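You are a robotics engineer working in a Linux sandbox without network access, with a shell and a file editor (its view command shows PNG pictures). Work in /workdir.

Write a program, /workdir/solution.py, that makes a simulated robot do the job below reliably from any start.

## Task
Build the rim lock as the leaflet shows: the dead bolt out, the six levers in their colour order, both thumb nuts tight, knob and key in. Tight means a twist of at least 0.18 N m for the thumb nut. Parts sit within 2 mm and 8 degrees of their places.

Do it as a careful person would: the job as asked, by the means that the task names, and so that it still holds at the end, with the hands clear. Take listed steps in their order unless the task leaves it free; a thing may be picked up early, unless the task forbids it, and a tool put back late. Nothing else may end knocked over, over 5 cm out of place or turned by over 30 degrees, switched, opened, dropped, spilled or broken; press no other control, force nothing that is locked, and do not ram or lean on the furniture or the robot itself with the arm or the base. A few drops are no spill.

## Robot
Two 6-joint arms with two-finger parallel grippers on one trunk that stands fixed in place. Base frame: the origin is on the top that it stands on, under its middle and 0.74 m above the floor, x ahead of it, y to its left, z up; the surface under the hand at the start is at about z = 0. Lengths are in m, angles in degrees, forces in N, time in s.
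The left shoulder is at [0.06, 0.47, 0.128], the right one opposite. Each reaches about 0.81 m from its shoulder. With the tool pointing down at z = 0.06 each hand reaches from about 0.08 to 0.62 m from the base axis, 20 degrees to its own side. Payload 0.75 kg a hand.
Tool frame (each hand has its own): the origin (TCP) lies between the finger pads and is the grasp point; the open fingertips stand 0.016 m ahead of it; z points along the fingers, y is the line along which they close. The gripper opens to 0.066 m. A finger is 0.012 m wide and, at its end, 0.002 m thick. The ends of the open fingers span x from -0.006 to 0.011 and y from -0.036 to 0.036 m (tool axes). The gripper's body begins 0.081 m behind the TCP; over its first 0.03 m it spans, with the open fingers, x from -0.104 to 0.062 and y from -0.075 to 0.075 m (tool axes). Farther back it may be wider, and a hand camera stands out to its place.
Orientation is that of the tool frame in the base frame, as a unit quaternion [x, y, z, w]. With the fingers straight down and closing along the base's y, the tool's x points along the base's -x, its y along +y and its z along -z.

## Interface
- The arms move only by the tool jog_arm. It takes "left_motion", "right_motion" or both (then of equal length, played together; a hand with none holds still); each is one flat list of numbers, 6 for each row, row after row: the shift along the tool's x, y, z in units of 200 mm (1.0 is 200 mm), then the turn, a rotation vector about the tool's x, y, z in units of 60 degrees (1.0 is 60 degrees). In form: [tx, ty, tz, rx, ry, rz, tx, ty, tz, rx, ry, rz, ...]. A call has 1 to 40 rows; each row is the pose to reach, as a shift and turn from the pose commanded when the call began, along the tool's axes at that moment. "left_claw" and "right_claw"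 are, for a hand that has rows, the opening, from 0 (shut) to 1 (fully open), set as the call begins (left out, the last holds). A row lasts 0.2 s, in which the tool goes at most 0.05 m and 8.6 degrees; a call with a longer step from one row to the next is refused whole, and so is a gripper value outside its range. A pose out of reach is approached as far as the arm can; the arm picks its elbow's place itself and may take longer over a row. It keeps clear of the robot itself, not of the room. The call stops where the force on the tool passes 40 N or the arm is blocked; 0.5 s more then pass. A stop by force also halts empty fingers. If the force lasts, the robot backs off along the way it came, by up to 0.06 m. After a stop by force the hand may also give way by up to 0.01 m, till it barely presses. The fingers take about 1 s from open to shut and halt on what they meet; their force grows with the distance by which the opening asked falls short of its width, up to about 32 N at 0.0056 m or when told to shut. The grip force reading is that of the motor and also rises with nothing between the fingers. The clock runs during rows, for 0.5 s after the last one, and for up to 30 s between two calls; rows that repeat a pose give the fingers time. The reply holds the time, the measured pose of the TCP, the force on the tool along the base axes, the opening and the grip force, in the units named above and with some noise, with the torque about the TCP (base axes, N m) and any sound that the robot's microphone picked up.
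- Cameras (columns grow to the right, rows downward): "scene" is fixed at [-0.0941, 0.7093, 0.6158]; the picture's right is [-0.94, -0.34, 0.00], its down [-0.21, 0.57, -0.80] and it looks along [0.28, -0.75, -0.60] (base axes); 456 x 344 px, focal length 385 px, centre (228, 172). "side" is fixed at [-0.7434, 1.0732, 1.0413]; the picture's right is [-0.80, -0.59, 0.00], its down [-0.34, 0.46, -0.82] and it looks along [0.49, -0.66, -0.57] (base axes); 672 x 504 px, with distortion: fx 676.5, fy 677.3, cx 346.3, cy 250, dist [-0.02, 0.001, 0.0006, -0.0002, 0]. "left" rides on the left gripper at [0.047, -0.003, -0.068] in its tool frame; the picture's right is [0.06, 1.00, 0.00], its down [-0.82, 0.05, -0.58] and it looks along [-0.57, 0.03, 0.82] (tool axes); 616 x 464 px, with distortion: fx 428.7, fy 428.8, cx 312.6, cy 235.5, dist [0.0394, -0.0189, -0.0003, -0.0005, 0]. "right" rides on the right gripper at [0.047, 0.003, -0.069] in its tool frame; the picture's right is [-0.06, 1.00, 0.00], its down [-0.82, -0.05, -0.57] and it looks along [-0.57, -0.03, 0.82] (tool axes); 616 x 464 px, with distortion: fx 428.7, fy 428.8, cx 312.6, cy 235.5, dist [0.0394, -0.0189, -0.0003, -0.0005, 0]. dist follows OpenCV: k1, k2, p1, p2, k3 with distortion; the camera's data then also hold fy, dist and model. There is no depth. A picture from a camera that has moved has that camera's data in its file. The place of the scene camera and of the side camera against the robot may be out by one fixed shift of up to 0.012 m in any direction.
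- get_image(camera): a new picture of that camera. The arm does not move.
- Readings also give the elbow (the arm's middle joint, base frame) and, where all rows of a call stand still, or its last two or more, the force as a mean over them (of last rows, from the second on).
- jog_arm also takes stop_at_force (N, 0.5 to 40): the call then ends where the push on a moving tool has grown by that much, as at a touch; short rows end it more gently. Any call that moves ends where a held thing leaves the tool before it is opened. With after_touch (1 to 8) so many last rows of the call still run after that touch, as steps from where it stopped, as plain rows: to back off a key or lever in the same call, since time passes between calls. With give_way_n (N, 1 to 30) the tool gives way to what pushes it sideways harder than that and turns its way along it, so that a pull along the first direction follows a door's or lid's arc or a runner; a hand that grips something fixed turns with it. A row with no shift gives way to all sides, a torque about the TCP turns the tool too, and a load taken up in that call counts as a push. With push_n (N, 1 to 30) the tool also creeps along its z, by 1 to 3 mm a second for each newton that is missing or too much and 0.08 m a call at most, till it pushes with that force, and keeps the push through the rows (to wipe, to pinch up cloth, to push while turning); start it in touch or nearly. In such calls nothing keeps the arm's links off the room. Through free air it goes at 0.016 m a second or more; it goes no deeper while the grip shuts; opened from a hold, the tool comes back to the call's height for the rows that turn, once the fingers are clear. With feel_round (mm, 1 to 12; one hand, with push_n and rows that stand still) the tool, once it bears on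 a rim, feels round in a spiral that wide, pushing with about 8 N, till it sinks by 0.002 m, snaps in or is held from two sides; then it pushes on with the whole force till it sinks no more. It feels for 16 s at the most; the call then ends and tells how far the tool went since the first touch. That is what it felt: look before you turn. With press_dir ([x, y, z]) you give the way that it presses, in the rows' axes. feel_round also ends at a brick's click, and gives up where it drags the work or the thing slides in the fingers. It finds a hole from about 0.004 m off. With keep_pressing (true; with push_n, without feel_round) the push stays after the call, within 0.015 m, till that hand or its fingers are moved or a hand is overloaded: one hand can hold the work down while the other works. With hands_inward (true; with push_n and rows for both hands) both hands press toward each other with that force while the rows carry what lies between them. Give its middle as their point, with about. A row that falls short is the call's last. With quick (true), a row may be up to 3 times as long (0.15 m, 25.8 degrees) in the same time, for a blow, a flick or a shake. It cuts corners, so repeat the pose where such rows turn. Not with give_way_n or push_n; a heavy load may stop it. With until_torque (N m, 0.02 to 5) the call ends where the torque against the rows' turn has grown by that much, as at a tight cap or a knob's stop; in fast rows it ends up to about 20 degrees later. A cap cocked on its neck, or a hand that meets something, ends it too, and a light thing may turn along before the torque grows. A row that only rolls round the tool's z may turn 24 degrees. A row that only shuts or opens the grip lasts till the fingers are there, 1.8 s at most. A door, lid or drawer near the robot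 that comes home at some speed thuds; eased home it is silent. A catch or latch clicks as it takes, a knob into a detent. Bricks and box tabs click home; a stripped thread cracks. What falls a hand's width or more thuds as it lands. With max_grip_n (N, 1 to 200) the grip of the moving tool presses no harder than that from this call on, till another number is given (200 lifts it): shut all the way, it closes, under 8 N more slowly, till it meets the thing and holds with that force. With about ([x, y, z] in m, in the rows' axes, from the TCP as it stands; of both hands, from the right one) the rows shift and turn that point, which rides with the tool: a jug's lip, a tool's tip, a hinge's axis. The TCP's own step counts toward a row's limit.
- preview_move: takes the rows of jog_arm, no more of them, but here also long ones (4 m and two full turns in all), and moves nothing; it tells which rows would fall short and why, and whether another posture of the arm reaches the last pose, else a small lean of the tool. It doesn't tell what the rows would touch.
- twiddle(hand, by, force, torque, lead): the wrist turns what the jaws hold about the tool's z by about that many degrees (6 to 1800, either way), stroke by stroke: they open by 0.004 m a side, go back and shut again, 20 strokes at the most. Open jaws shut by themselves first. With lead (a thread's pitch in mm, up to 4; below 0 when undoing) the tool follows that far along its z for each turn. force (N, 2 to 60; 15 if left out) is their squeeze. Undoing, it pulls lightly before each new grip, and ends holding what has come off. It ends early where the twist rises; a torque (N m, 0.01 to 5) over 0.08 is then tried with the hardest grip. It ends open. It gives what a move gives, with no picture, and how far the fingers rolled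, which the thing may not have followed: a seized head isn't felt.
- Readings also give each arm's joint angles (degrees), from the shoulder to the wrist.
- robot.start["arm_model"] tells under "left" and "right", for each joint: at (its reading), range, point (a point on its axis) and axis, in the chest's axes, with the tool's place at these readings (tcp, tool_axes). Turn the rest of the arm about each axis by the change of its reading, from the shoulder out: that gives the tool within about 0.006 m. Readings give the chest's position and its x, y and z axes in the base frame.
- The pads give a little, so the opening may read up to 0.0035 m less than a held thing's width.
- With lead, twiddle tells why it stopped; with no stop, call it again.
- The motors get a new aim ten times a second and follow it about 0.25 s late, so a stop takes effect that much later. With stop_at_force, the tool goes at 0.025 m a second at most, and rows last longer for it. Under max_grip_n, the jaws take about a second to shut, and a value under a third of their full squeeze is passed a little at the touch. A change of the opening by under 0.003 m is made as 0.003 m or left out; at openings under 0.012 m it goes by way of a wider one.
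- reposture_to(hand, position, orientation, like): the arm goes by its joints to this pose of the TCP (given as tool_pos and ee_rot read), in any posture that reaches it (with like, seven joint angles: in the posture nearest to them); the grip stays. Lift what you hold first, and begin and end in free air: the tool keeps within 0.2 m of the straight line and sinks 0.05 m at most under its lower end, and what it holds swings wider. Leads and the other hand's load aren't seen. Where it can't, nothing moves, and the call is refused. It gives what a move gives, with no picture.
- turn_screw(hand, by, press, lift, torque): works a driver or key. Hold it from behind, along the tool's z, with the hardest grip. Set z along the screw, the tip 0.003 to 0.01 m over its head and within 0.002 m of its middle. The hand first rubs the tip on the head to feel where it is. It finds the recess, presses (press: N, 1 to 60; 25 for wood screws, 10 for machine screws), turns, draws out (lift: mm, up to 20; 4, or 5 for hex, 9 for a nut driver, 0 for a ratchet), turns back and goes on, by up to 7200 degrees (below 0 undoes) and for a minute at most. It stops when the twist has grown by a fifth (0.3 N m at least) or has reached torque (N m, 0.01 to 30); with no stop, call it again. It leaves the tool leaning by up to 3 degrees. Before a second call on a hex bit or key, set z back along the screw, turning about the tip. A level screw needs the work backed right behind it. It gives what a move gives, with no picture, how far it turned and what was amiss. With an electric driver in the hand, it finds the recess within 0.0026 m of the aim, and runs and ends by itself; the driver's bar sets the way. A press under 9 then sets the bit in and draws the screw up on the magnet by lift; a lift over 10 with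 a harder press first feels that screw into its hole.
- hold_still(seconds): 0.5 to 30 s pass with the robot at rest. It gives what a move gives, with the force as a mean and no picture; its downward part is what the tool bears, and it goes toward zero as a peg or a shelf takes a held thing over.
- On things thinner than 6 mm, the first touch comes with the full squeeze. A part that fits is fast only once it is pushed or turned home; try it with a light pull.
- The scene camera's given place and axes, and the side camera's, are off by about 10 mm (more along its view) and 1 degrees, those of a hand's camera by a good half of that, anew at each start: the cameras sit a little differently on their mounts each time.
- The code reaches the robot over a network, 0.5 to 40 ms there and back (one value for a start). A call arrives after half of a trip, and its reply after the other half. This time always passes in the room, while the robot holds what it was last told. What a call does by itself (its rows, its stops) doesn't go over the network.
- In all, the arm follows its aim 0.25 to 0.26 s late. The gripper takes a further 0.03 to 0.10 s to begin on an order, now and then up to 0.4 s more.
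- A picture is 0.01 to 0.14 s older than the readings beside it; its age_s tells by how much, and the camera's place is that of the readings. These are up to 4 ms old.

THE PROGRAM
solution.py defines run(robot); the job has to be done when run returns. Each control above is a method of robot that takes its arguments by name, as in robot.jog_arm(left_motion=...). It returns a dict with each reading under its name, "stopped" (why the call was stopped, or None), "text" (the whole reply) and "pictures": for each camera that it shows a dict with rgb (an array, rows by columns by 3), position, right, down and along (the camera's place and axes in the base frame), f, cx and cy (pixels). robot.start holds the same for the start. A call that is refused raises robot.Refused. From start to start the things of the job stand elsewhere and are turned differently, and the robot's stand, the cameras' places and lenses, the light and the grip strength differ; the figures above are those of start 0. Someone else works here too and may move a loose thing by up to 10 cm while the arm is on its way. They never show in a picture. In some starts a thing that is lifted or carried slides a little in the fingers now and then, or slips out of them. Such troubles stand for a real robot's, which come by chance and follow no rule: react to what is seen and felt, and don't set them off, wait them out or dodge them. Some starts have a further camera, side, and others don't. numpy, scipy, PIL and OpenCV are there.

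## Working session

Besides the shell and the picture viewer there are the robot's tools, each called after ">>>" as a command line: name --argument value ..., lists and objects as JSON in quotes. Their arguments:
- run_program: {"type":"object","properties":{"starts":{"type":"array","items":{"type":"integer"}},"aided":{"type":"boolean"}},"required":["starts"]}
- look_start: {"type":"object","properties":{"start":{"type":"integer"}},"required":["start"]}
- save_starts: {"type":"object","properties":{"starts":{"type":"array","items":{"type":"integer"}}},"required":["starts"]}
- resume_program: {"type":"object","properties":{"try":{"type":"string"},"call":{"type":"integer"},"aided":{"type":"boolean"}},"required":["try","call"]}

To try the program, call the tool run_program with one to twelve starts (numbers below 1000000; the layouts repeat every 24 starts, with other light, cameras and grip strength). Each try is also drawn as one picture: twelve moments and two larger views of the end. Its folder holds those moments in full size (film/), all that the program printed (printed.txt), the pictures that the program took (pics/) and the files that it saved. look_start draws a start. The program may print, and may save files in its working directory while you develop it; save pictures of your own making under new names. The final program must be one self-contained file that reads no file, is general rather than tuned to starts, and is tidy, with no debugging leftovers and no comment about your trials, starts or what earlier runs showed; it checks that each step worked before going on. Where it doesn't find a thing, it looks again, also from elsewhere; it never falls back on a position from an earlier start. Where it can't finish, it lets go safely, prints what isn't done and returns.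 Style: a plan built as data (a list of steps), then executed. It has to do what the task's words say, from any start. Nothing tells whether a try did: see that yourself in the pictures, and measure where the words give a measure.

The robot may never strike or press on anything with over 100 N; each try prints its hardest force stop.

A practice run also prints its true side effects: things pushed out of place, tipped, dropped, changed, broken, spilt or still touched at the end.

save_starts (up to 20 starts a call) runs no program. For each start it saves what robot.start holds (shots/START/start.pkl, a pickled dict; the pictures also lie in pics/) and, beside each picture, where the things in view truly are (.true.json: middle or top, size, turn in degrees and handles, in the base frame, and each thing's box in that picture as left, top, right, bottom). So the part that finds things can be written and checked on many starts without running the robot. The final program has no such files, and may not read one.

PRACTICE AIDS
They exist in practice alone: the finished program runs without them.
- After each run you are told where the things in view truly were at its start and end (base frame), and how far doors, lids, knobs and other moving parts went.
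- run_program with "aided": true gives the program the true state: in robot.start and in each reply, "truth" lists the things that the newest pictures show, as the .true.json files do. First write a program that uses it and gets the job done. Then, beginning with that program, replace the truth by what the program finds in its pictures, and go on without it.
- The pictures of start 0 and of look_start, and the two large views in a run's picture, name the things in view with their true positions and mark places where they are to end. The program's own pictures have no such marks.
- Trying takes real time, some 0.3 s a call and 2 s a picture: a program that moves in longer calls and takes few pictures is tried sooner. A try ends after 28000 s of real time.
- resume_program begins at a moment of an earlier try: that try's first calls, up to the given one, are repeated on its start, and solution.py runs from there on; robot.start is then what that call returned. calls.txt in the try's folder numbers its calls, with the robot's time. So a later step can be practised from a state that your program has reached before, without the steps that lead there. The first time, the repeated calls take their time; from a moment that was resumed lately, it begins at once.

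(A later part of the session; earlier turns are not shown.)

```bash
cd /workdir && cat src/85_builder* src/90_plan* src/95_run*
```

```text
# ---------------------------------------------------------------- building the lock

THREAD_START = 5.0  # how high a nut stands when it meets the thread
RUNNING_TWIST, TIGHT_TWIST = 0.15, 0.30  # N m beyond the wrist's friction
GUIDED_TO = 4.0  # the height down to which a part keeps to the one that it passes through


class Builder(Handler):
    """Carries out the steps of the plan."""

    def base(self, step):
        return self.bench.case if step.on == "case" else self.bench.named(step.on)[0]

    def seats(self, step, part):
        return [(0, self.base(step).place @ step.seat @ twin) for twin in part.kind.twins]

    def direct(self, step, planner):
        """The best Move that takes a part straight to its seat."""
        part = planner.part
        return planner.plan(list(filter(step.allows, part.kind.grips)), lambda grip: self.seats(step, part), step.drop)

    def choose(self, step, part, good_enough):
        """The best Move to the seat and, unless that is cheap, the best one to a free spot; one of them is not None."""
        for daring in (0, 1.2, 3):
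            planner = Planner(self.rig, self.bench, part, daring)
            move = self.direct(step, planner)
            aside = None if move and move.cost < good_enough else planner.plan(part.kind.grips, planner.resting_places, 5)
            if move or aside:
                return move, aside
        raise Snag(f"there is no way to take the {part.name}")

    def fetch(self, step, part):
        """Takes a part with a grip that can also fit it; if there is no good one, first puts it down better."""
        for go in range(5):
            if go:
                self.bench.find(part)
            move, aside = self.choose(step, part, 12 + 8 * go)
            note("move", move and (move.arm.side, round(move.cost, 1), move.take.opening, move.take.short, move.leave.opening, move.leave.short, round(180 - lean(move.take.place @ move.grip.place)), round(180 - lean(move.leave.place @ move.grip.place))))
            note("aside" if aside else "-", aside and (aside.arm.side, round(aside.cost, 1), aside.take.opening, aside.take.short, aside.leave.opening, aside.leave.short, round(180 - lean(aside.take.place @ aside.grip.place)), round(180 - lean(aside.leave.place @ aside.grip.place))))
            if move and not (aside and aside.cost < move.cost):
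                self.take(part, move)
                return move.arm
            self.take(part, aside)
            self.set_down(aside.arm)
        raise Snag(f"the {part.name} does not come to lie well")

    def plan_leave(self, step, arm):
        """How the part, as it sits in the hand, can be left on its seat; else it is put down to be taken anew."""
        part, grip = arm.held, self.held_grip(arm)
        leave = Planner(self.rig, self.bench, part).leave(arm, grip, self.seats(step, part), step.drop + min(step.drop, 2.5))
        if leave is None or not step.allows(grip, 5):
            self.set_down(arm)
            raise Snag(f"the {part.name} sat badly in the fingers")
        return leave

    def peek(self, arm):
        """Looks at the case past a part that hides it, from a little aside."""
        home, (shape, things), room = arm.hand, self.landmark(), self.rig.room(arm)
        blockers, options = [(arm.held.shape, inv(arm.camera) @ arm.in_hand, 1.5)], []
        view = self.rig.picture(arm)
        for spin in spins(45):
            hand = at(*apply(spin, (30, 0, 12))) @ home
            if posture_cost(arm, hand) is not None and room.gap(hand_bulk(round(arm.width)), hand) > 8:
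                place = inv(hand @ arm.camera) @ self.bench.case.place
                options.append((len(view.visible(shape, place, blockers + view.blockers([]))[0]), hand))
        if options:
            arm.glide(max(options, key=lambda option: option[0])[1])
            self.set_by_case(self.rig.picture(arm))
            arm.glide(home)

    def insert(self, step, arm):
        """Brings the part in the hand down onto its seat; returns how to leave it there."""
        base, case = self.base(step), self.bench.case
        guide = self.bench.named(step.through)[0] if step.through else base
        leave = self.plan_leave(step, arm)
        self.rig.travel(arm, raised(leave.place, step.entry + 10) @ inv(arm.in_hand))
        for _ in range(6):
            self.check_hold(arm)
            view = self.rig.picture(arm)
            self.look_in_hand(view)
            if not self.set_by_case(view):
                self.peek(arm)
            elif guide is not case:
                self.look_at_part(view, guide, spread(.5, .4, .05, .05, .05, .4))
            leave = self.plan_leave(step, arm)
            over = raised(leave.place, step.entry + 10) @ inv(arm.in_hand)
            if np.linalg.norm(to_step(inv(arm.hand) @ over)[3:]) > 5:
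                self.rig.travel(arm, over)
                continue
            goal = at(*apply(base.place @ step.seat, step.lead)) @ rz(heading(case.place))
            tip, end = arm.in_hand @ inv(leave.place) @ goal, THREAD_START if step.screwed else leave.short
            stages = [(goal, end, step.enough)]
            if step.through:
                stages.insert(0, (level(guide.place @ inv(case.place @ guide.seat) @ goal, goal[2, 3]), GUIDED_TO, 1.2))
            arm.settle(raised(stages[0][0], step.entry + 3.5), tip, (0.9, 0.9, 2, 2, 2, 1.5 * step.play[2]), goes=5)
            note("over", arm.miss(goal, tip), leave.short, leave.opening)
            if all(self.lower(arm, aim, tip, step.entry, height, step.play, enough) for aim, height, enough in stages):
                if step.slides:
                    arm.settle(raised(goal, end + 0.5), tip, (0.5, 1, 2, 3, 3, 3), goes=3, free=False)
                    note("slid", arm.miss(goal, tip))
                return leave
            arm.glide(raised(goal, step.entry + 10) @ inv(tip))
        self.set_down(arm)
        raise Snag(f"the {step.name} does not go in")

    def grip_nut(self, arm, nut):
        """Turns the open hand back, centres its axis on the nut and shuts it; returns how far it may turn."""
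        room, load = self.rig.room(arm, nut), hand_bulk(round(arm.width))
        angles = [a for a in range(-165, 166, 15) if room.gap(load, arm.fix @ arm.chain(np.r_[arm.q[:5], a])[-1]) < 1]
        first = max([a + 15 for a in angles if a < arm.q[5]], default=-165)
        last = min([a - 15 for a in angles if a > arm.q[5]], default=165)
        arm.roll(first, 23)
        if not self.look_at_part(self.rig.picture(arm), nut, spread(.5, .5, .5, .1, .1, .1)):
            raise Snag("the nut does not show between the fingers")
        axis = inv(from_step(arm.offsets[9:])) @ at(0, 0, FINGER_TIP)
        goal = pose(rz(heading(arm.hand)) @ rx(180), apply(nut.place, (0, 0, 4.5)))
        arm.settle(goal, axis, (1.1, 1.1, 1.3, 2, 2, 20), goes=4)
        note("centred", arm.miss(goal, axis), to_step(inv(self.bench.case.place) @ nut.place)[:3])
        arm.work_fingers(0)
        if arm.width < 22:
            raise Snag("the fingers did not close on the nut")
        return last

    def screw(self, arm, nut):
        """Runs a nut down its stud in strokes of the wrist and tightens it; the fingers end open."""
        arm.roll(min(arm.aim[5] + 90, 165), 12)
        friction, opening = [], 34
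        self.let_go(arm, opening, arm.hand @ arm.in_hand)
        nut.cov = spread(.5, .5, .5, .5, .5, .5)
        for stroke in range(14):
            last = self.grip_nut(arm, nut)
            arm.roll(arm.aim[5] + 3, 1.5)
            friction.append(arm.twist)
            free = arm.roll(last, 21 if stroke < 4 else 10, until_torque=RUNNING_TWIST)
            note("stroke", stroke, free, friction[-1], arm.twist, arm.width, arm.q[5], arm.force)
            if not free and self.tighten(arm, last, min(np.median(friction), 0.12)):
                arm.work_fingers(opening)
                return
            arm.work_fingers(opening)
            nut.place = raised(nut.place, -0.7)
        raise Snag("the nut does not come tight")

    def tighten(self, arm, last, friction):
        """Turns on a little at a time until the wrist bears the twist that is wanted; tells whether it does."""
        for _ in range(40):
            if arm.aim[5] > last + 5 or arm.width < 22:
                break
            arm.roll(arm.aim[5] + (1.0 if arm.twist - friction > 0.08 else 3.0), 3.1)
            note("  tighten", arm.q[5], arm.aim[5] - arm.q[5], arm.twist, arm.width)
            if arm.twist - friction > TIGHT_TWIST:
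                return True
        return False

    def off_seat(self, part, seat):
        """The step from a seat in the case's axes to the part's place, about the part's middle."""
        middle = at(*part.kind.middle)
        return to_step(inv(self.bench.case.place @ seat @ middle) @ part.place @ middle)

    def see_seat(self, part, seat, view):
        """How far a view shows the part off a seat; None if it does not show there."""
        self.set_by_case(view)
        part.place, part.cov = self.bench.case.place @ seat, spread(1.2, 1, 0.7, 2, 2, 2)
        if not self.look_at_part(view, part, 0) or self.bench.likeness([view], part.kind, part.place) < 0.25:
            return None
        miss, middle = self.off_seat(part, seat), at(*part.kind.middle)
        note("seated", miss, self.bench.likeness([view], part.kind, part.place))
        turned = rz(miss[5] * (len(part.kind.twins) == 1))
        part.place = self.bench.case.place @ seat @ middle @ at(*miss[:2], 0) @ turned @ inv(middle)
        return miss

    def look_at_seat(self, part, seat, earlier=()):
        point = apply(self.bench.case.place @ seat, part.kind.patch).mean(axis=0)
        return self.rig.look(point, 140 + part.kind.size / 2, unlike=earlier)

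    def seated(self, step, part, views=()):
        """Whether the part is on its seat, by the views given or by one more; if so, it belongs to the lock from now on."""
        seat, views = self.base(step).seat @ step.seat, list(views)
        for k in range(len(views) + 1):
            view = views[k] if k < len(views) else self.look_at_seat(part, seat, views)
            miss = view and self.see_seat(part, seat, view)
            if miss is not None and np.all(-step.shortfall < miss) and np.all(miss < SEAT_LIMITS):
                part.seat = seat
                return True
        return False

    def on_thread(self, step, nut):
        miss = self.off_seat(nut, step.seat)
        return np.linalg.norm(miss[:2]) < 3 and miss[2] < THREAD_START + 2.5 and lean(nut.place) < 12

    def fit(self, step):
        """Takes a part, brings it to its seat and checks that it sits there."""
        part = min((part for part in self.bench.named(step.name) if part.seat is None), key=lambda part: part.place is None)
        if not part.sure:
            last, seat = part.place, self.base(step).seat @ step.seat
            near = last is not None and np.linalg.norm(self.off_seat(part, seat)[:2]) < 6
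            if near and not step.screwed and self.seated(step, part):
                return
            part.place = last
            self.bench.find(part)
        part.sure = False
        if step.screwed and self.on_thread(step, part):
            part.place = level(part.place, part.place[2, 3])
            move = self.direct(step, Planner(self.rig, self.bench, part))
            if move is None:
                raise Lost("the nut on its stud is out of reach")
            arm = move.arm
            self.grasp(part, move)
        else:
            arm = self.fetch(step, part)
            leave = self.insert(step, arm)
        if step.screwed:
            self.screw(arm, part)
        else:
            self.let_go(arm, leave.opening, leave.place)
        self.back_off(arm)
        if not self.seated(step, part, [self.rig.picture(arm)]):
            raise Snag(f"the {part.name} does not sit right")

    def push_out(self, step):
        """Where a bolt has come to lie too far in, the shut fingertips push it out by a face of its head."""
        part, views, tips = self.bench.named(step.name)[0], [], at(PAD_MIDDLE, 0, FINGER_TIP)
        for _ in range(6):
            views += filter(None, [self.look_at_seat(part, part.seat, views[-1:])])
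            miss = self.see_seat(part, part.seat, views[-1]) if views else None
            if miss is None:
                continue
            if miss[0] > -1:
                return
            start = at(step.face - 7, 0, 12)
            options = [(posture_cost(arm, part.place @ start @ spin @ DOWN @ inv(tips)), arm, start @ spin @ DOWN)
                       for arm in self.rig.arms for spin in (rz(90), rz(-90))]
            _, arm, start = min((option for option in options if option[0] is not None), key=lambda option: option[0])
            arm.take_aim()
            self.rig.travel(arm, raised(part.place @ start @ inv(tips), 25), 0)
            arm.work_fingers(0)
            self.set_by_case(self.rig.picture(arm))
            arm.settle(raised(part.place @ start, 14), tips, (1.5, 1, 3, 2, 2, 2), goes=3)
            arm.glide(part.place @ start @ inv(tips))
            arm.settle(part.place @ start, tips, (1.5, 1.5, 1, 2, 2, 2), goes=3)
            touch = part.shape.gap(hand_bulk(0), start @ inv(tips))
            goal = part.place @ at(touch - miss[0], 0, 0) @ start
            for _ in range(5):
                left = (inv(part.place) @ (goal - arm.hand @ tips)[:, 3])[0]
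                note("push", left, arm.miss(goal, tips), arm.force)
                if left < 0.3:
                    break
                arm.nudge(goal, tips, (1.5, 0.4, 1, 2, 2, 2), free=False)
            arm.glide(raised(part.place @ start @ inv(tips), 30))
        raise Lost(f"the {part.name} does not come out far enough")

    def carry_out(self, step):
        for arm in self.rig.arms:
            arm.caution = CAUTION
        for _ in range(8):
            try:
                for arm in self.rig.arms if self.snagged else ():
                    self.recover(arm)
                self.snagged = False
                return step.action(self, step)
            except Snag as snag:
                print(f"{step.name}: {snag}")
                note("SNAG", snag)
                self.snagged = True
        raise Lost(f"the {step.name} could not be fitted")

    def withdraw(self):
        """Leaves both hands empty and clear of the work, as far as they can be."""
        for arm, _ in itertools.product(self.rig.arms, range(2)):
            try:
                if self.snagged:
                    self.recover(arm)
                self.rig.park(arm)
            except (Snag, Lost) as trouble:
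                print(f"The {arm.side} hand could not withdraw: {trouble}")
                self.snagged = True


# ---------------------------------------------------------------- the plan

SEAT_LIMITS = np.array([1.7, 1.7, 2, 4.5, 4.5, 6])


class FitStep:
    """A part goes down onto its seat, which is given in the axes of the thing that it sits on.

    entry: its height when it first meets something; lead: the point of it that is aimed; play: its room in x, y and heading;
    drop: how far it may fall into place; enough: how near it must get; through: a part that it passes through;
    slides: nothing holds it along x; pushed: a later step pushes it out along x; pitches: those of the grips that will do.
    """
    action = staticmethod(Builder.fit)

    def __init__(self, name, on, seat, entry, lead=(0, 0, 0), play=(0.5, 0.5, 1.5), drop=3, enough=2.5, through=None,
                 slides=False, pushed=False, pitches=(-90, 90), screwed=False):
        self.name, self.on, self.seat, self.entry, self.lead, self.play = name, on, seat, entry, lead, play
        self.drop, self.enough, self.through, self.slides = drop, enough, through, slides
        self.pitches, self.screwed = pitches, screwed
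        self.shortfall = SEAT_LIMITS + (3 * pushed, 0, 0, 0, 0, 0)

    def allows(self, grip, slack=1):
        return self.pitches[0] - slack < grip.pitch < self.pitches[1] + slack and grip.place[2, 2] < -0.5


class PushStep:
    """A bolt is pushed out to its seat, if need be, by the face at this x of its own."""
    action = staticmethod(Builder.push_out)

    def __init__(self, name, face):
        self.name, self.face = name, face


LEVER_ORDER = "red", "white", "blue", "black", "green", "purple"
BOLT_OUT, LATCH_OUT = PushStep("dead bolt", 22.3), PushStep("latch", 9.1)
PLAN = [
    FitStep("dead bolt", "case", at(15.87, -6, FLOOR), 22.45, lead=(44, 0, 0), play=(0.6, 0.4, 0.7), slides=True, pushed=True),
    BOLT_OUT,
    *[FitStep(colour + " lever", "dead bolt", at(STUMP - 47.9, 0, 3 + 2.5 * k), 19.45 - 2.5 * k, lead=(47.9, 0, 0),
              play=(0.4, 0.8, 0.8)) for k, colour in enumerate(LEVER_ORDER)],
    FitStep("key bush", "case", at(*KEY_PIN, FLOOR), 18.4, play=(0.5, 0.5, 5), drop=9),
    FitStep("packing washer", "case", at(*PIVOT, FLOOR + 18), 4.5, play=(0.8, 0.8, 5)),
    FitStep("latch", "case", at(30.4, 28, FLOOR), 22.45, lead=(30, 0, 0), play=(0.6, 0.4, 0.7), drop=10, slides=True, pushed=True),
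    LATCH_OUT,
    FitStep("latch spring", "case", at(-31.3, 28, -10.4), 5.7, play=(0.6, 0.5, 2), slides=True),
    FitStep("follower", "case", at(*FOLLOWER_HOLE, FLOOR), 16.8, play=(0.4, 0.4, 2), drop=0, enough=1.6, through="latch"),
    LATCH_OUT,
    BOLT_OUT,
    FitStep("cover", "case", at(0, 0, 0), 12, lead=(0, -33, 0), play=(0.5, 0.5, 0.4)),
    *[FitStep("thumb nut", "case", at(*stud, COVER_THICKNESS), 9.5, play=(0.5, 0.5, 5), enough=1.8, pitches=(0, 0), screwed=True)
      for stud in STUDS],
    FitStep("key", "cover", at(*KEY_PIN, -14), 16.5, play=(0.4, 0.4, 1)),
    FitStep("knob", "follower", at(0, 0, 3.2), 34.3, play=(0.4, 0.4, 3), pitches=(20, 60)),
]
PART_NAMES = [step.name for step in PLAN if isinstance(step, FitStep)]




def run(robot):
    rig = Rig(robot)
    bench = Bench(rig, PART_NAMES)
    builder, left = Builder(rig, bench), list(PLAN)
    try:
        bench.survey()
        while left:
            builder.carry_out(left[0])
            left.pop(0)
        print("The lock is built.")
    except Exception as trouble:
        print(f"Stopped: {trouble}. Not done: {', '.join(step.name for step in left)}.")
        builder.snagged = True
    builder.withdraw()
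```

```bash
cd /workdir && cat src/70_bench* src/75_planner*
```

```text
# ---------------------------------------------------------------- the bench

SURVEY = [((170, 20), 90, -12, 310), ((170, 0), 0, 5, 290), ((170, 0), 190, 0, 300), ((340, 130), 150, -10, 320),
          ((370, 380), 120, -20, 330), ((260, 330), 160, -20, 330), ((220, 230), 80, -15, 320),
          ((40, 150), 30, -20, 330), ((70, 290), -20, -22, 330)]  # left hand: aim, azimuth, pitch, distance
CASE_VIEWS = [(90, 10, 220), (150, 0, 230), (130, -25, 200), (60, -20, 190), (30, -10, 230), (-30, 0, 250)]
TABLE_GRID = [(x, y * (-1) ** k, 0) for k, x in enumerate((10, 150, 290, 420)) for y in range(-450, 451, 150)]
HOMES = {"dead bolt": at(-35.1, -56, 8), "latch": at(-34.2, 0, 8), "key": at(-5.2, 62, 0),
         "packing washer": at(61.8, 62, 8), "latch spring": at(71, -56, 4.5)}
AT_HOME = spread(1.5, 1.5, 0.5, 0.4, 0.4, 2)
CASE_STOREYS = 12, 24, 37  # heights at which a stray part may lie in or on the case
Match = collections.namedtuple("Match", "kind place cov merit evidence")


def level(place, height):
    return at(*place[:2, 3], height) @ rz(heading(place))


def covers(thing, point):
    """Whether a point is over a level thing."""
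    return np.all(np.abs(apply(inv(thing.place), point)[:2]) < thing.shape.hull[:, :2].max(axis=0))


class Bench:
    """Finds out where things are, and keeps the arms calibrated against those that are fixed."""

    def __init__(self, rig, names):
        self.rig, self.sightings, self.grey, self.duds = rig, [], {}, []
        table = kinds()
        self.parts = [Part(name, table[name]) for name in names]
        self.case, self.easel = Thing("case", jig_shape().add(case_shape())), Thing("leaflet", leaflet_shape())
        self.jig, self.case.seat = Thing("jig", jig_shape()), np.eye(4)
        self.boards = [Thing("parts board", parts_board_shape()), Thing("lever board", board_shape(218.7, 178.9)),
                       Thing("cover block", board_shape(150, 110)), Thing("peg strip", strip_shape())]
        self.holders = [Thing("holders", shape) for shape in holder_shapes()]
        rig.things += [self.case, self.jig, self.easel, *self.boards, *self.parts, *self.holders]

    def named(self, name):
        return [part for part in self.parts if part.name.endswith(name)]

    def lock(self):
        """The case and what has been fitted to it."""
        return [thing for thing in self.rig.things if thing.seat is not None]

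    def survey(self):
        rig = self.rig
        for arm in rig.arms:
            rig.find_camera(arm, View(rig.robot.start["pictures"][arm.side], arm))
            arm.take_aim()
        views = self.find_fixtures()
        rig.cruise = CRUISE + 25
        for arm in rig.arms[::-1]:
            side = np.sign(SHOULDER[arm.side][1])
            for azimuth, pitch, distance in CASE_VIEWS:
                view = rig.look(self.case.place[:3, 3] - [0, 0, 12], distance, [arm], [azimuth * side], [pitch])
                if view:
                    self.sight(view, self.case, self.case.shape, spread(3, 3, 3, 1, 1, 1))
                    views.append(view)
        self.jig.place, self.case.shape = self.case.place, case_shape()
        for holder, board in zip(self.holders, self.boards):
            holder.place = board.place
        self.house(views)
        self.search([part for part in self.parts if part.place is None], views)
        rig.cruise = CRUISE

    def sweep_room(self, shift=(0, 0)):
        views = []
        for arm in self.rig.arms:
            side = np.sign(SHOULDER[arm.side][1])
            views += [self.rig.look((x + shift[0], y * side + shift[1], 0), distance, [arm], [azimuth * side], [pitch])
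                      for (x, y), azimuth, pitch, distance in SURVEY]
        return [view for view in views if view]

    def find_fixtures(self):
        """Looks round, from other places if need be, for the case and the boards; returns the views."""
        for shift in ((0, 0), (35, -40), (-25, 40)):
            views = self.sweep_room(shift)
            for view in views:
                self.rig.find_camera(view.arm, view)
            try:
                self.find_case(views)
                self.find_boards(views)
                return views
            except Snag as snag:
                print(f"survey: {snag}")
                self.sightings, self.grey = [], {}
                for thing in (self.case, *self.boards):
                    thing.place = None
                for arm in self.rig.arms:
                    arm.offsets = np.zeros(15)
        raise Lost("the case and the boards were not found")

    def take_in(self, view, thing, fit, weight=1.0):
        in_hand = view.arm.camera @ fit.place
        self.sightings.append((view.arm, view.q, thing, in_hand, weight * with_slack(fit.info, in_hand)))
        calibrate(self.rig.arms, list({sighting[2]: 0 for sighting in self.sightings}), self.sightings)

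    def sight(self, view, thing, shape, cov, weight=1.0):
        blockers = view.blockers(self.rig.standing(thing, *self.parts))
        if view.shows(shape, thing.place, blockers) > 0.3:
            fit = view.locate(shape, thing.place, cov, blockers)
            if fit.score > 0.45:
                self.take_in(view, thing, fit, weight)

    def find_case(self, views):
        shape = self.case.shape
        for view in views:
            if view.arm in self.grey:
                self.sight(view, self.case, shape, spread(8, 8, 8, 3, 3, 3))
                continue
            middle = view.ground(view.centre - [0, 70], CASE_HEIGHT)
            fit = view.hunt(shape, [at(*middle) @ spin for spin in spins(6)], 100, 2.5, spread(10, 10, 10, 4, 4, 4),
                            self.rig.standing(self.case))
            if fit.score > 0.45 and view.share(shape, fit) > 0.5:
                self.grey[view.arm] = view.tint(apply(view.camera @ fit.place @ at(0, 0, FLOOR),
                                                      np.c_[rectangle(-40, 40, -25, 25), np.zeros(4)]))
                if self.case.place is None:
                    self.case.place = level(view.camera @ fit.place, CASE_HEIGHT)
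                self.take_in(view, self.case, fit)
        if len(self.grey) < 2:
            raise Snag("the case was not seen by both hands")

    def find_board(self, chart, views, board, homes):
        """Finds a board by its outline, and tells which way round it lies by the parts that it carries."""
        load, places = Shape(), []
        for part, home in homes:
            load.add(part.shape, home)
        laden = Shape().add(board.shape).add(load)
        for _, place in chart.sweep(board.shape, [at(*chart.centre) @ spin for spin in spins(3)], 400, keep=1):
            if len(places) < 4 and all(np.linalg.norm((place - other)[:2, 3]) > 15 for other in places):
                places += [place, place @ rz(180)]

        def merit(place):
            near = [(view, view.blockers(self.rig.standing(*self.parts))) for view in views]
            fits = [view.fit(laden, inv(view.camera) @ place, spread(3, 3, 2, .5, .5, 2), blockers, 9)
                    for view, blockers in near if view.shows(board.shape, place, blockers) > 0.3]
            return sum(fit.score * fit.count for fit in fits) / (1 + sum(fit.count for fit in fits))
        place = max(places, key=merit)
        if merit(place) < 0.3:
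            raise Snag(f"the {board.name} was not found")
        board.place = place
        for view in views:
            # a board's edges are blunt, and say less than the parts on it
            self.sight(view, board, board.shape, spread(3, 3, 1, .3, .3, 1.5), weight=0.01)
            if homes:
                self.sight(view, board, load, spread(3, 3, 2, .5, .5, 1.5), weight=0.5)

    def find_boards(self, views):
        """The boards, and the leaflet, which faces the case."""
        chart = Chart(views, (180, 0, BOARD_HEIGHT), 520, 3, self.rig.standing(), bold=3)
        for board, homes in self.homes(self.named("lever")):
            self.find_board(chart, views, board, homes)
        behind = level(self.case.place @ at(0, 250, 0), 0)
        chart = Chart(views, behind[:3, 3], 400, 3, self.rig.standing(), bold=3)
        self.easel.place = chart.sweep(leaflet_shape(10), [behind @ rz(a) for a in np.arange(-30, 30, 1.5)], 160)[0][1]

    def homes(self, levers):
        return zip(self.boards, [[(self.named(name)[0], home) for name, home in HOMES.items()],
                                 list(zip(levers, LEVER_HOMES)), [(self.named("cover")[0], at(0, 0, 10))], []])

    def house(self, views):
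        """Puts down the parts that have a home as lying there; each is looked at again before it is taken."""
        for board, homes in self.homes(self.by_colour(views, self.named("lever"))):
            for part, home in homes:
                part.place, part.cov, part.sure = board.place @ home, AT_HOME, True

    def tint(self, views, kind, place):
        """The colour of a part's patch against that of the case, in each view that shows it."""
        patch = apply(place, kind.patch)
        return [view.tint(patch) - self.grey[view.arm] for view in views
                if view.clear(apply(inv(view.camera), patch), view.blockers([])).mean() > 0.7]

    def by_colour(self, views, levers):
        """The levers in the order of their homes."""
        tints = np.array([np.mean(self.tint(views, levers[0].kind, self.boards[1].place @ home) or [np.zeros(3)], axis=0)
                          for home in LEVER_HOMES])
        return min(itertools.permutations(levers),
                   key=lambda order: np.sum((tints - [lever.kind.tint for lever in order]) ** 2))

    def likeness(self, views, kind, place):
        """How well the colour at a place fits a kind, from 0 to 1."""
        misses = [(tint - kind.tint) / (0.15, 0.3, 0.9) for tint in self.tint(views, kind, place)]
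        return max([1 / (1 + 0.1 * (miss @ miss) ** 2) for miss in misses], default=0.5)

    def support(self, point):
        """The height of the table or the board under a point."""
        return BOARD_HEIGHT * any(covers(board, point) for board in self.boards)

    def bed(self, part):
        """Lets a part that seems to float or to be sunk a little rest on what is under it, level if it nearly is."""
        place, middle = part.place, at(*part.kind.middle)
        hull = apply(place, part.shape.hull)
        floor = self.support(hull.mean(axis=0))
        floor = min(0, floor, 1.7 * floor, key=lambda height: abs(hull[:, 2].min() - height))
        if abs(hull[:, 2].min() - floor) < 3.5:
            if min(lean(place), 180 - lean(place)) < min(7, 250 / part.kind.size):
                place = at(*(place @ middle)[:3, 3]) @ rz(heading(place)) @ rx(180 * (lean(place) > 90)) @ inv(middle)
                part.cov = carry(middle) @ spread(1, 1, 0.5, 0.3, 0.3, 2) @ carry(middle).T
            place = raised(place, floor - apply(place, part.shape.hull)[:, 2].min())
        if part.kind.round:
            spin = rz(np.degrees(np.arctan2(place[2, 1], place[2, 0])))
            place, part.cov = place @ spin, carry(inv(spin)) @ part.cov @ carry(inv(spin)).T
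        part.place = place

    def guesses(self, view, pixel, kind, rest, known):
        """The best fits of a kind that lies in a given way at a spot in a view, for each height that it may lie at."""
        turns = [turned @ at(*-kind.middle) for turned in rest.turns(kind.size)]
        heights = [-apply(turned, kind.shape.hull)[:, 2].min() for turned in turns]
        floors = [1.2 * self.support(view.ground(pixel, heights[0] + BOARD_HEIGHT))]
        floors += [z for z in CASE_STOREYS if covers(self.jig, view.ground(pixel, heights[0] + z))]
        for floor in floors:
            places = [at(*view.ground(pixel, floor + height)) @ turned for turned, height in zip(turns, heights)]
            distance = np.linalg.norm(apply(places[0], kind.middle) - view.camera[:3, 3])
            yield view.hunt(kind.shape, places, 6 + 0.45 * kind.size, max(1.3 * distance / view.focal[0], kind.size / 70),
                            spread(3, 3, 3, 6, 6, 6), known, tries=2)

    def afloat(self, kind, place, known):
        """How far a part at this place would be from resting on anything."""
        hull = apply(place, kind.shape.hull)
        low = hull[hull[:, 2].argmin()]
        gaps = [abs(low[2] - height) for height in (0, self.support(low), self.support(hull.mean(axis=0)))]
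        if low[2] > self.support(low) + 3:
            gaps += [max(0, thing.shape.gap(kind.shape, inv(thing.place) @ place)) for thing in known]
        return min(gaps)

    def confirm(self, views, kind, place, rest, known):
        """Refines a guess in all views that show it."""
        axes = carry(at(*kind.middle)) @ carry(pose(inv(place), (0, 0, 0)))
        cov = axes @ spread(5, 5, 5, *[10 if rest.leaning else 3] * 2, 10) @ axes.T
        sights = [(view, view.blockers(known)) for view in views]
        sights = [(view, blockers) for view, blockers in sights if view.shows(kind.shape, place, blockers) > 0.5]
        for _ in range(2):
            rows, cov = [(0.2, 0.3, 0)], cov + spread(1, 1, 1, 1, 1, 3)
            for view, blockers in sights:
                *belief, fit = view.observe(kind.shape, place, cov + spread(.4, .4, .4, .2, .2, .2), blockers)
                rows.append(((330 / np.linalg.norm(fit.place[:3, 3])) ** 3, fit.score, fit.evidence))
                if fit.score > 0.35:
                    place, cov = belief
        weights, scores, evidence = np.array(rows).T
        likely = self.likeness(views, kind, place) / (1 + (self.afloat(kind, place, known) / (12 if rest.leaning else 8)) ** 2)
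        merit = likely * (weights @ scores) / weights.sum()
        return Match(kind, place, cov, merit, likely * (weights @ evidence) * (0.8 if rest.leaning else 1))

    def identify(self, views, view, pixel, kind, known):
        """The best match for a kind at a spot in one of the views, or None; it leans only if nothing else fits well."""
        found = []
        for leans in (False, True):
            for rest in (rest for rest in kind.rests if rest.leaning == leans):
                for fit in self.guesses(view, pixel, kind, rest, known):
                    likeness = self.likeness([view], kind, view.camera @ fit.place)
                    found.append((fit.evidence * likeness, fit.score * likeness, view.camera @ fit.place, rest))
            if not 0.15 < max(merit for _, merit, _, _ in found) < 0.75:
                break
        found = sorted([guess for guess in found if guess[1] > 0.2], key=lambda guess: -guess[0])
        views = sorted(views, key=lambda other: other is not view)
        matches = [self.confirm(views, kind, place, rest, known)
                   for evidence, _, place, rest in found[:6] if evidence > 0.6 * found[0][0]]
        return max(matches, key=lambda match: match.evidence, default=None)

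    def search(self, parts, views, hint=None):
        """Finds these parts among the spots that nothing known explains; those that are not found lose their places."""
        known, matches = self.rig.standing(*parts), []
        supports = self.boards + self.holders + ([] if hint is None else [self.jig] + self.lock())
        spots = [(*spot, view) for view in views for spot in view.spots(known, supports)]
        if hint is not None:
            spots = [(strength / (60 + np.linalg.norm(view.ground(pixel, hint[2]) - hint)), pixel, view)
                     for strength, pixel, view in spots]
            spots += [(np.inf, view.project(apply(inv(view.camera), hint)), view) for view in views]
        for _, pixel, view in sorted(spots, key=lambda spot: -spot[0])[:30 if hint is None else 12]:
            sure = [part for part, match in self.assign(parts, matches).items() if match.merit > part.kind.plain + 0.1]
            if view.clear(apply(inv(view.camera), view.ground(pixel[None])), view.blockers(sure, 8)[1:])[0]:
                kinds_left = {part.kind: 0 for part in parts if part not in sure}
                matches += filter(None, [self.identify(views, view, pixel, kind, known + sure) for kind in kinds_left])
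        return self.assign(parts, matches)

    def assign(self, parts, matches):
        """Gives the parts the best matches that overlap neither each other nor a part of the same kind."""
        placed = {}
        for part in parts:
            part.place = None
        for match in sorted(matches, key=lambda match: -match.merit):
            wanted = [part for part in parts if part.kind is match.kind and part.place is None]
            rivals = [part for part in self.parts if part in placed or part.kind is match.kind and part.place is not None]
            free = all(part.shape.gap(match.kind.shape, inv(part.place) @ match.place) > -3 for part in rivals)
            point = apply(match.place, match.kind.middle)
            dud = any(kind is match.kind and np.linalg.norm(point - spot) < 12 for kind, spot in self.duds)
            if match.merit > 0.3 and wanted and free and not dud:
                wanted[0].place, wanted[0].cov, placed[wanted[0]] = match.place, match.cov, match
        return placed

    def inspect(self, part):
        """Looks at a part from close by and from two sides; tells whether it is there."""
        point, views = apply(part.place, part.kind.middle), []
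        for _ in range(3):
            views += filter(None, [self.rig.look(point, 130 + part.kind.size, unlike=views)])
            match = len(views) > 1 and self.search([part], views, point).get(part)
            note("inspect", part.name, len(views), match and match.merit, match and to_step(part.place))
            if match and match.merit > part.kind.plain:
                self.bed(part)
                return True
            if match:
                point = apply(part.place, part.kind.middle)
        part.place = None
        return False

    def ever_wider(self, hints):
        """Views of the likely points, then of the room, then of all the table; each lot with its point."""
        for hint in hints:
            views = []
            for _ in range(3):
                views += filter(None, [self.rig.look(hint, 250, unlike=views)])
            yield views, hint
        yield self.sweep_room((20, 20)), None
        yield list(filter(None, [self.rig.look(point, 250) for point in TABLE_GRID])), None

    def find(self, part):
        """Finds a part where it was last seen, else round about there, else on the case, else anywhere."""
        hints, self.duds = [] if part.place is None else [apply(part.place, part.kind.middle)], []
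        if hints and self.inspect(part):
            return
        for views, hint in self.ever_wider(hints + [self.case.place[:3, 3] - (0, 0, 10)]):
            for _ in range(3):
                self.search([other for other in self.parts if other.place is None], views, hint)
                if part.place is None:
                    break
                point = apply(part.place, part.kind.middle)
                if self.inspect(part):
                    return
                self.duds.append((part.kind, point))
        raise Lost(f"the {part.name} was not found")


# ---------------------------------------------------------------- choosing grips

HOVER = 35  # from so far back the hand looks at what it is about to take
SKIMS = (0, 0), (1, 1.5), (2, 3)  # how far the fingers may stay short of a grip, and at what cost
Reach = collections.namedtuple("Reach", "cost place opening short")  # the part, turned to suit the grip; the hand stays short
Move = collections.namedtuple("Move", "cost arm grip take leave")


def posture_cost(arm, hand, daring=0):
    """How awkward a pose of the hand is; None if the arm cannot work there."""
    tilt = 180 - lean(hand)
    q = arm.joints_for(hand) if tilt < 72 else None
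    room = arm.room_at(q)
    if room < 4 - daring or joint_room(arm.joints_for(raised(hand, 45))) < 2:
        return None
    if arm.room_at(arm.joints_for(raised(hand @ at(0, 0, -HOVER), 20))) < 2:
        return None
    return (tilt / 30) ** 2 + max(0, 1 - room / 20) ** 2 * 4 + (max(0, 70 - q[2]) / 30) ** 2 + abs(q[5]) / 400


def ways_down(grip, before):
    """The ways in which a grip can put down a part that leant so before, best first, as (cost, its lean when let go,
    its lean at rest): so that it comes to stand, so that it lies a quarter turn nearer to that, or as it lay."""
    slant = 180 - lean(grip.place)
    ways = [(angle / 12, angle, 0) for angle in range(0, grip.topple + 1, 4) if angle < slant + 2]
    ways += [(25, 88, 88)] * int(before > 115) + [(40, before, before)]
    return sorted((cost + ((slant - angle) / 30) ** 2, angle, end) for cost, angle, end in ways if abs(slant - angle) < 70)


class Planner:
    """Chooses the arm and the grip with which a part can be both taken where it is and left somewhere else.

    daring: by how many millimetres the hand may have less room than usual when it takes the part.
    """

    def __init__(self, rig, bench, part, daring=0):
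        self.rig, self.bench, self.part, self.daring = rig, bench, part, daring
        self.rooms = {arm: rig.room(arm, part) for arm in rig.arms}

    def ranked(self, arm, grip, places):
        costs = [(posture_cost(arm, place @ grip.place, self.daring), extra, place) for extra, place in places]
        return sorted([(cost + extra, place) for cost, extra, place in costs if cost is not None], key=lambda c: c[0])

    def best(self, arm, grip, ranked, margins, shorts, least_gap=0.5):
        """The cheapest of the ranked places at which the hand has room, opened by a margin and short by a height."""
        room, best = self.rooms[arm], None
        for cost, place in ranked:
            for (k, margin), (short, extra) in itertools.product(enumerate(margins), shorts):
                opening, hand = min(FULL_OPENING, grip.width + 2 * margin), raised(place, short) @ grip.place
                least = cost + 0.4 * k + extra
                if best and least >= best.cost:
                    continue
                gap = room.gap(hand_bulk(opening), hand)
                total = least + 0.5 * max(0, 3 - gap)
                if gap > least_gap and (not best or total < best.cost):
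                    ways = raised(hand, 15), raised(hand, 40), hand @ at(0, 0, -HOVER)
                    if all(room.gap(hand_bulk(opening), way) > least_gap for way in ways):
                        best = Reach(total, place, opening, short)
        return best

    def leave(self, arm, grip, targets, most_drop):
        """The best way to leave the part at a target; for one that is in the hand, less room will do."""
        drops = [(drop, drop / 4) for drop in (0, 1.5, 3, 5, 7, 9.5, 11, 12.5) if drop <= most_drop]
        margins, least_gap = ((3, 2, 1.2), 0) if arm.held else ((3, 2), 0.5)
        return self.best(arm, grip, self.ranked(arm, grip, targets), margins, drops, least_gap)

    def plan(self, grips, targets, most_drop):
        """The best Move, or None; targets gives (cost, place) for all places where a grip may leave the part."""
        sources, options, best = [(0, self.part.place @ twin) for twin in self.part.kind.twins], [], None
        for arm, grip in itertools.product(self.rig.arms, grips):
            takes = self.ranked(arm, grip, sources)
            places = takes and targets(grip)
            if places:
                options.append((grip.cost + takes[0][0] + min(cost for cost, _ in places), arm, grip, takes, places))
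        for least, arm, grip, takes, places in sorted(options, key=lambda option: option[0]):
            if best and least >= best.cost:
                break
            take = self.best(arm, grip, takes, (7, 4.5, 2.5, 1.5)[:3 + (self.daring > 0)], SKIMS, 0.5 - self.daring)
            leave = take and self.leave(arm, grip, places, most_drop)
            if leave and (not best or grip.cost + take.cost + leave.cost < best.cost):
                best = Move(grip.cost + take.cost + leave.cost, arm, grip, take, leave)
        return best

    def free_spots(self):
        """Points on the table between the boards that are far from everything, as (cost, point)."""
        fixed, reach = [self.bench.jig, *self.bench.boards], self.part.kind.size / 2
        table = ConvexHull(np.vstack([apply(thing.place, thing.shape.hull)[:, :2] for thing in fixed])).equations
        post, spots = Shape().rod(0, 0, 0.5, 1, 40), []
        for x, y in itertools.product(range(100, 401, 15), range(-330, 331, 15)):
            if (table @ (x, y, 1)).max() < -10:
                gap = min(thing.shape.gap(post, inv(thing.place) @ at(x, y, 0)) for thing in self.rig.standing(self.part)[1:])
                spots.append((max(0, 50 - gap + reach) / 15 + np.hypot(x - 260, y) / 300, gap, (x, y)))
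        chosen = []
        for cost, gap, point in sorted(spots):
            if gap > 0.7 * reach + 8 and all(np.hypot(*np.subtract(point, p)) > 50 for _, p in chosen):
                chosen.append((cost, point))
        return chosen[:8]

    def resting_places(self, grip):
        """Where a grip can let the part go on the table, as (cost, place)."""
        kind, back = self.part.kind, -grip.place[:3, 2]

        def tipped(angle):
            return ry(-angle) @ rz(-np.degrees(np.arctan2(back[1], back[0]))) @ at(*-kind.middle)

        places = []
        for cost, angle, end in ways_down(grip, lean(self.part.place))[:4]:
            low = kind.shape.hull[apply(tipped(angle), kind.shape.hull)[:, 2].argmin()]
            pivoted = at(*(apply(tipped(end), low) * (1, 1, 0) - apply(tipped(angle), low))) @ tipped(angle)
            places += [(cost + extra, at(*point, 0) @ spin @ pivoted) for extra, point in self.free_spots for spin in spins(45)]
        return places

    def handy(self, place):
        """Whether the part, lying so, can be taken with a grip that brings it nearer to standing."""
        sources = [(0, place @ twin) for twin in self.part.kind.twins]
        grips = [grip for grip in self.part.kind.grips if any(end < lean(place) - 20 for *_, end in ways_down(grip, lean(place)))]
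        return any(self.best(arm, grip, self.ranked(arm, grip, sources), [4.5], SKIMS)
                   for arm in self.rig.arms for grip in grips)

    def put_aside(self, arm, grip):
        """How to leave the part on the table so that it stands, or else so that the next grip can make it stand."""
        places, tried = self.resting_places(grip), []
        while len(tried) < 25 and (leave := self.leave(arm, grip, places, 7)):
            if lean(leave.place) < grip.topple + 1 or self.handy(leave.place):
                return leave
            places = [(cost, place) for cost, place in places if place is not leave.place]
            tried.append(leave)
        return tried[0] if tried else None
```

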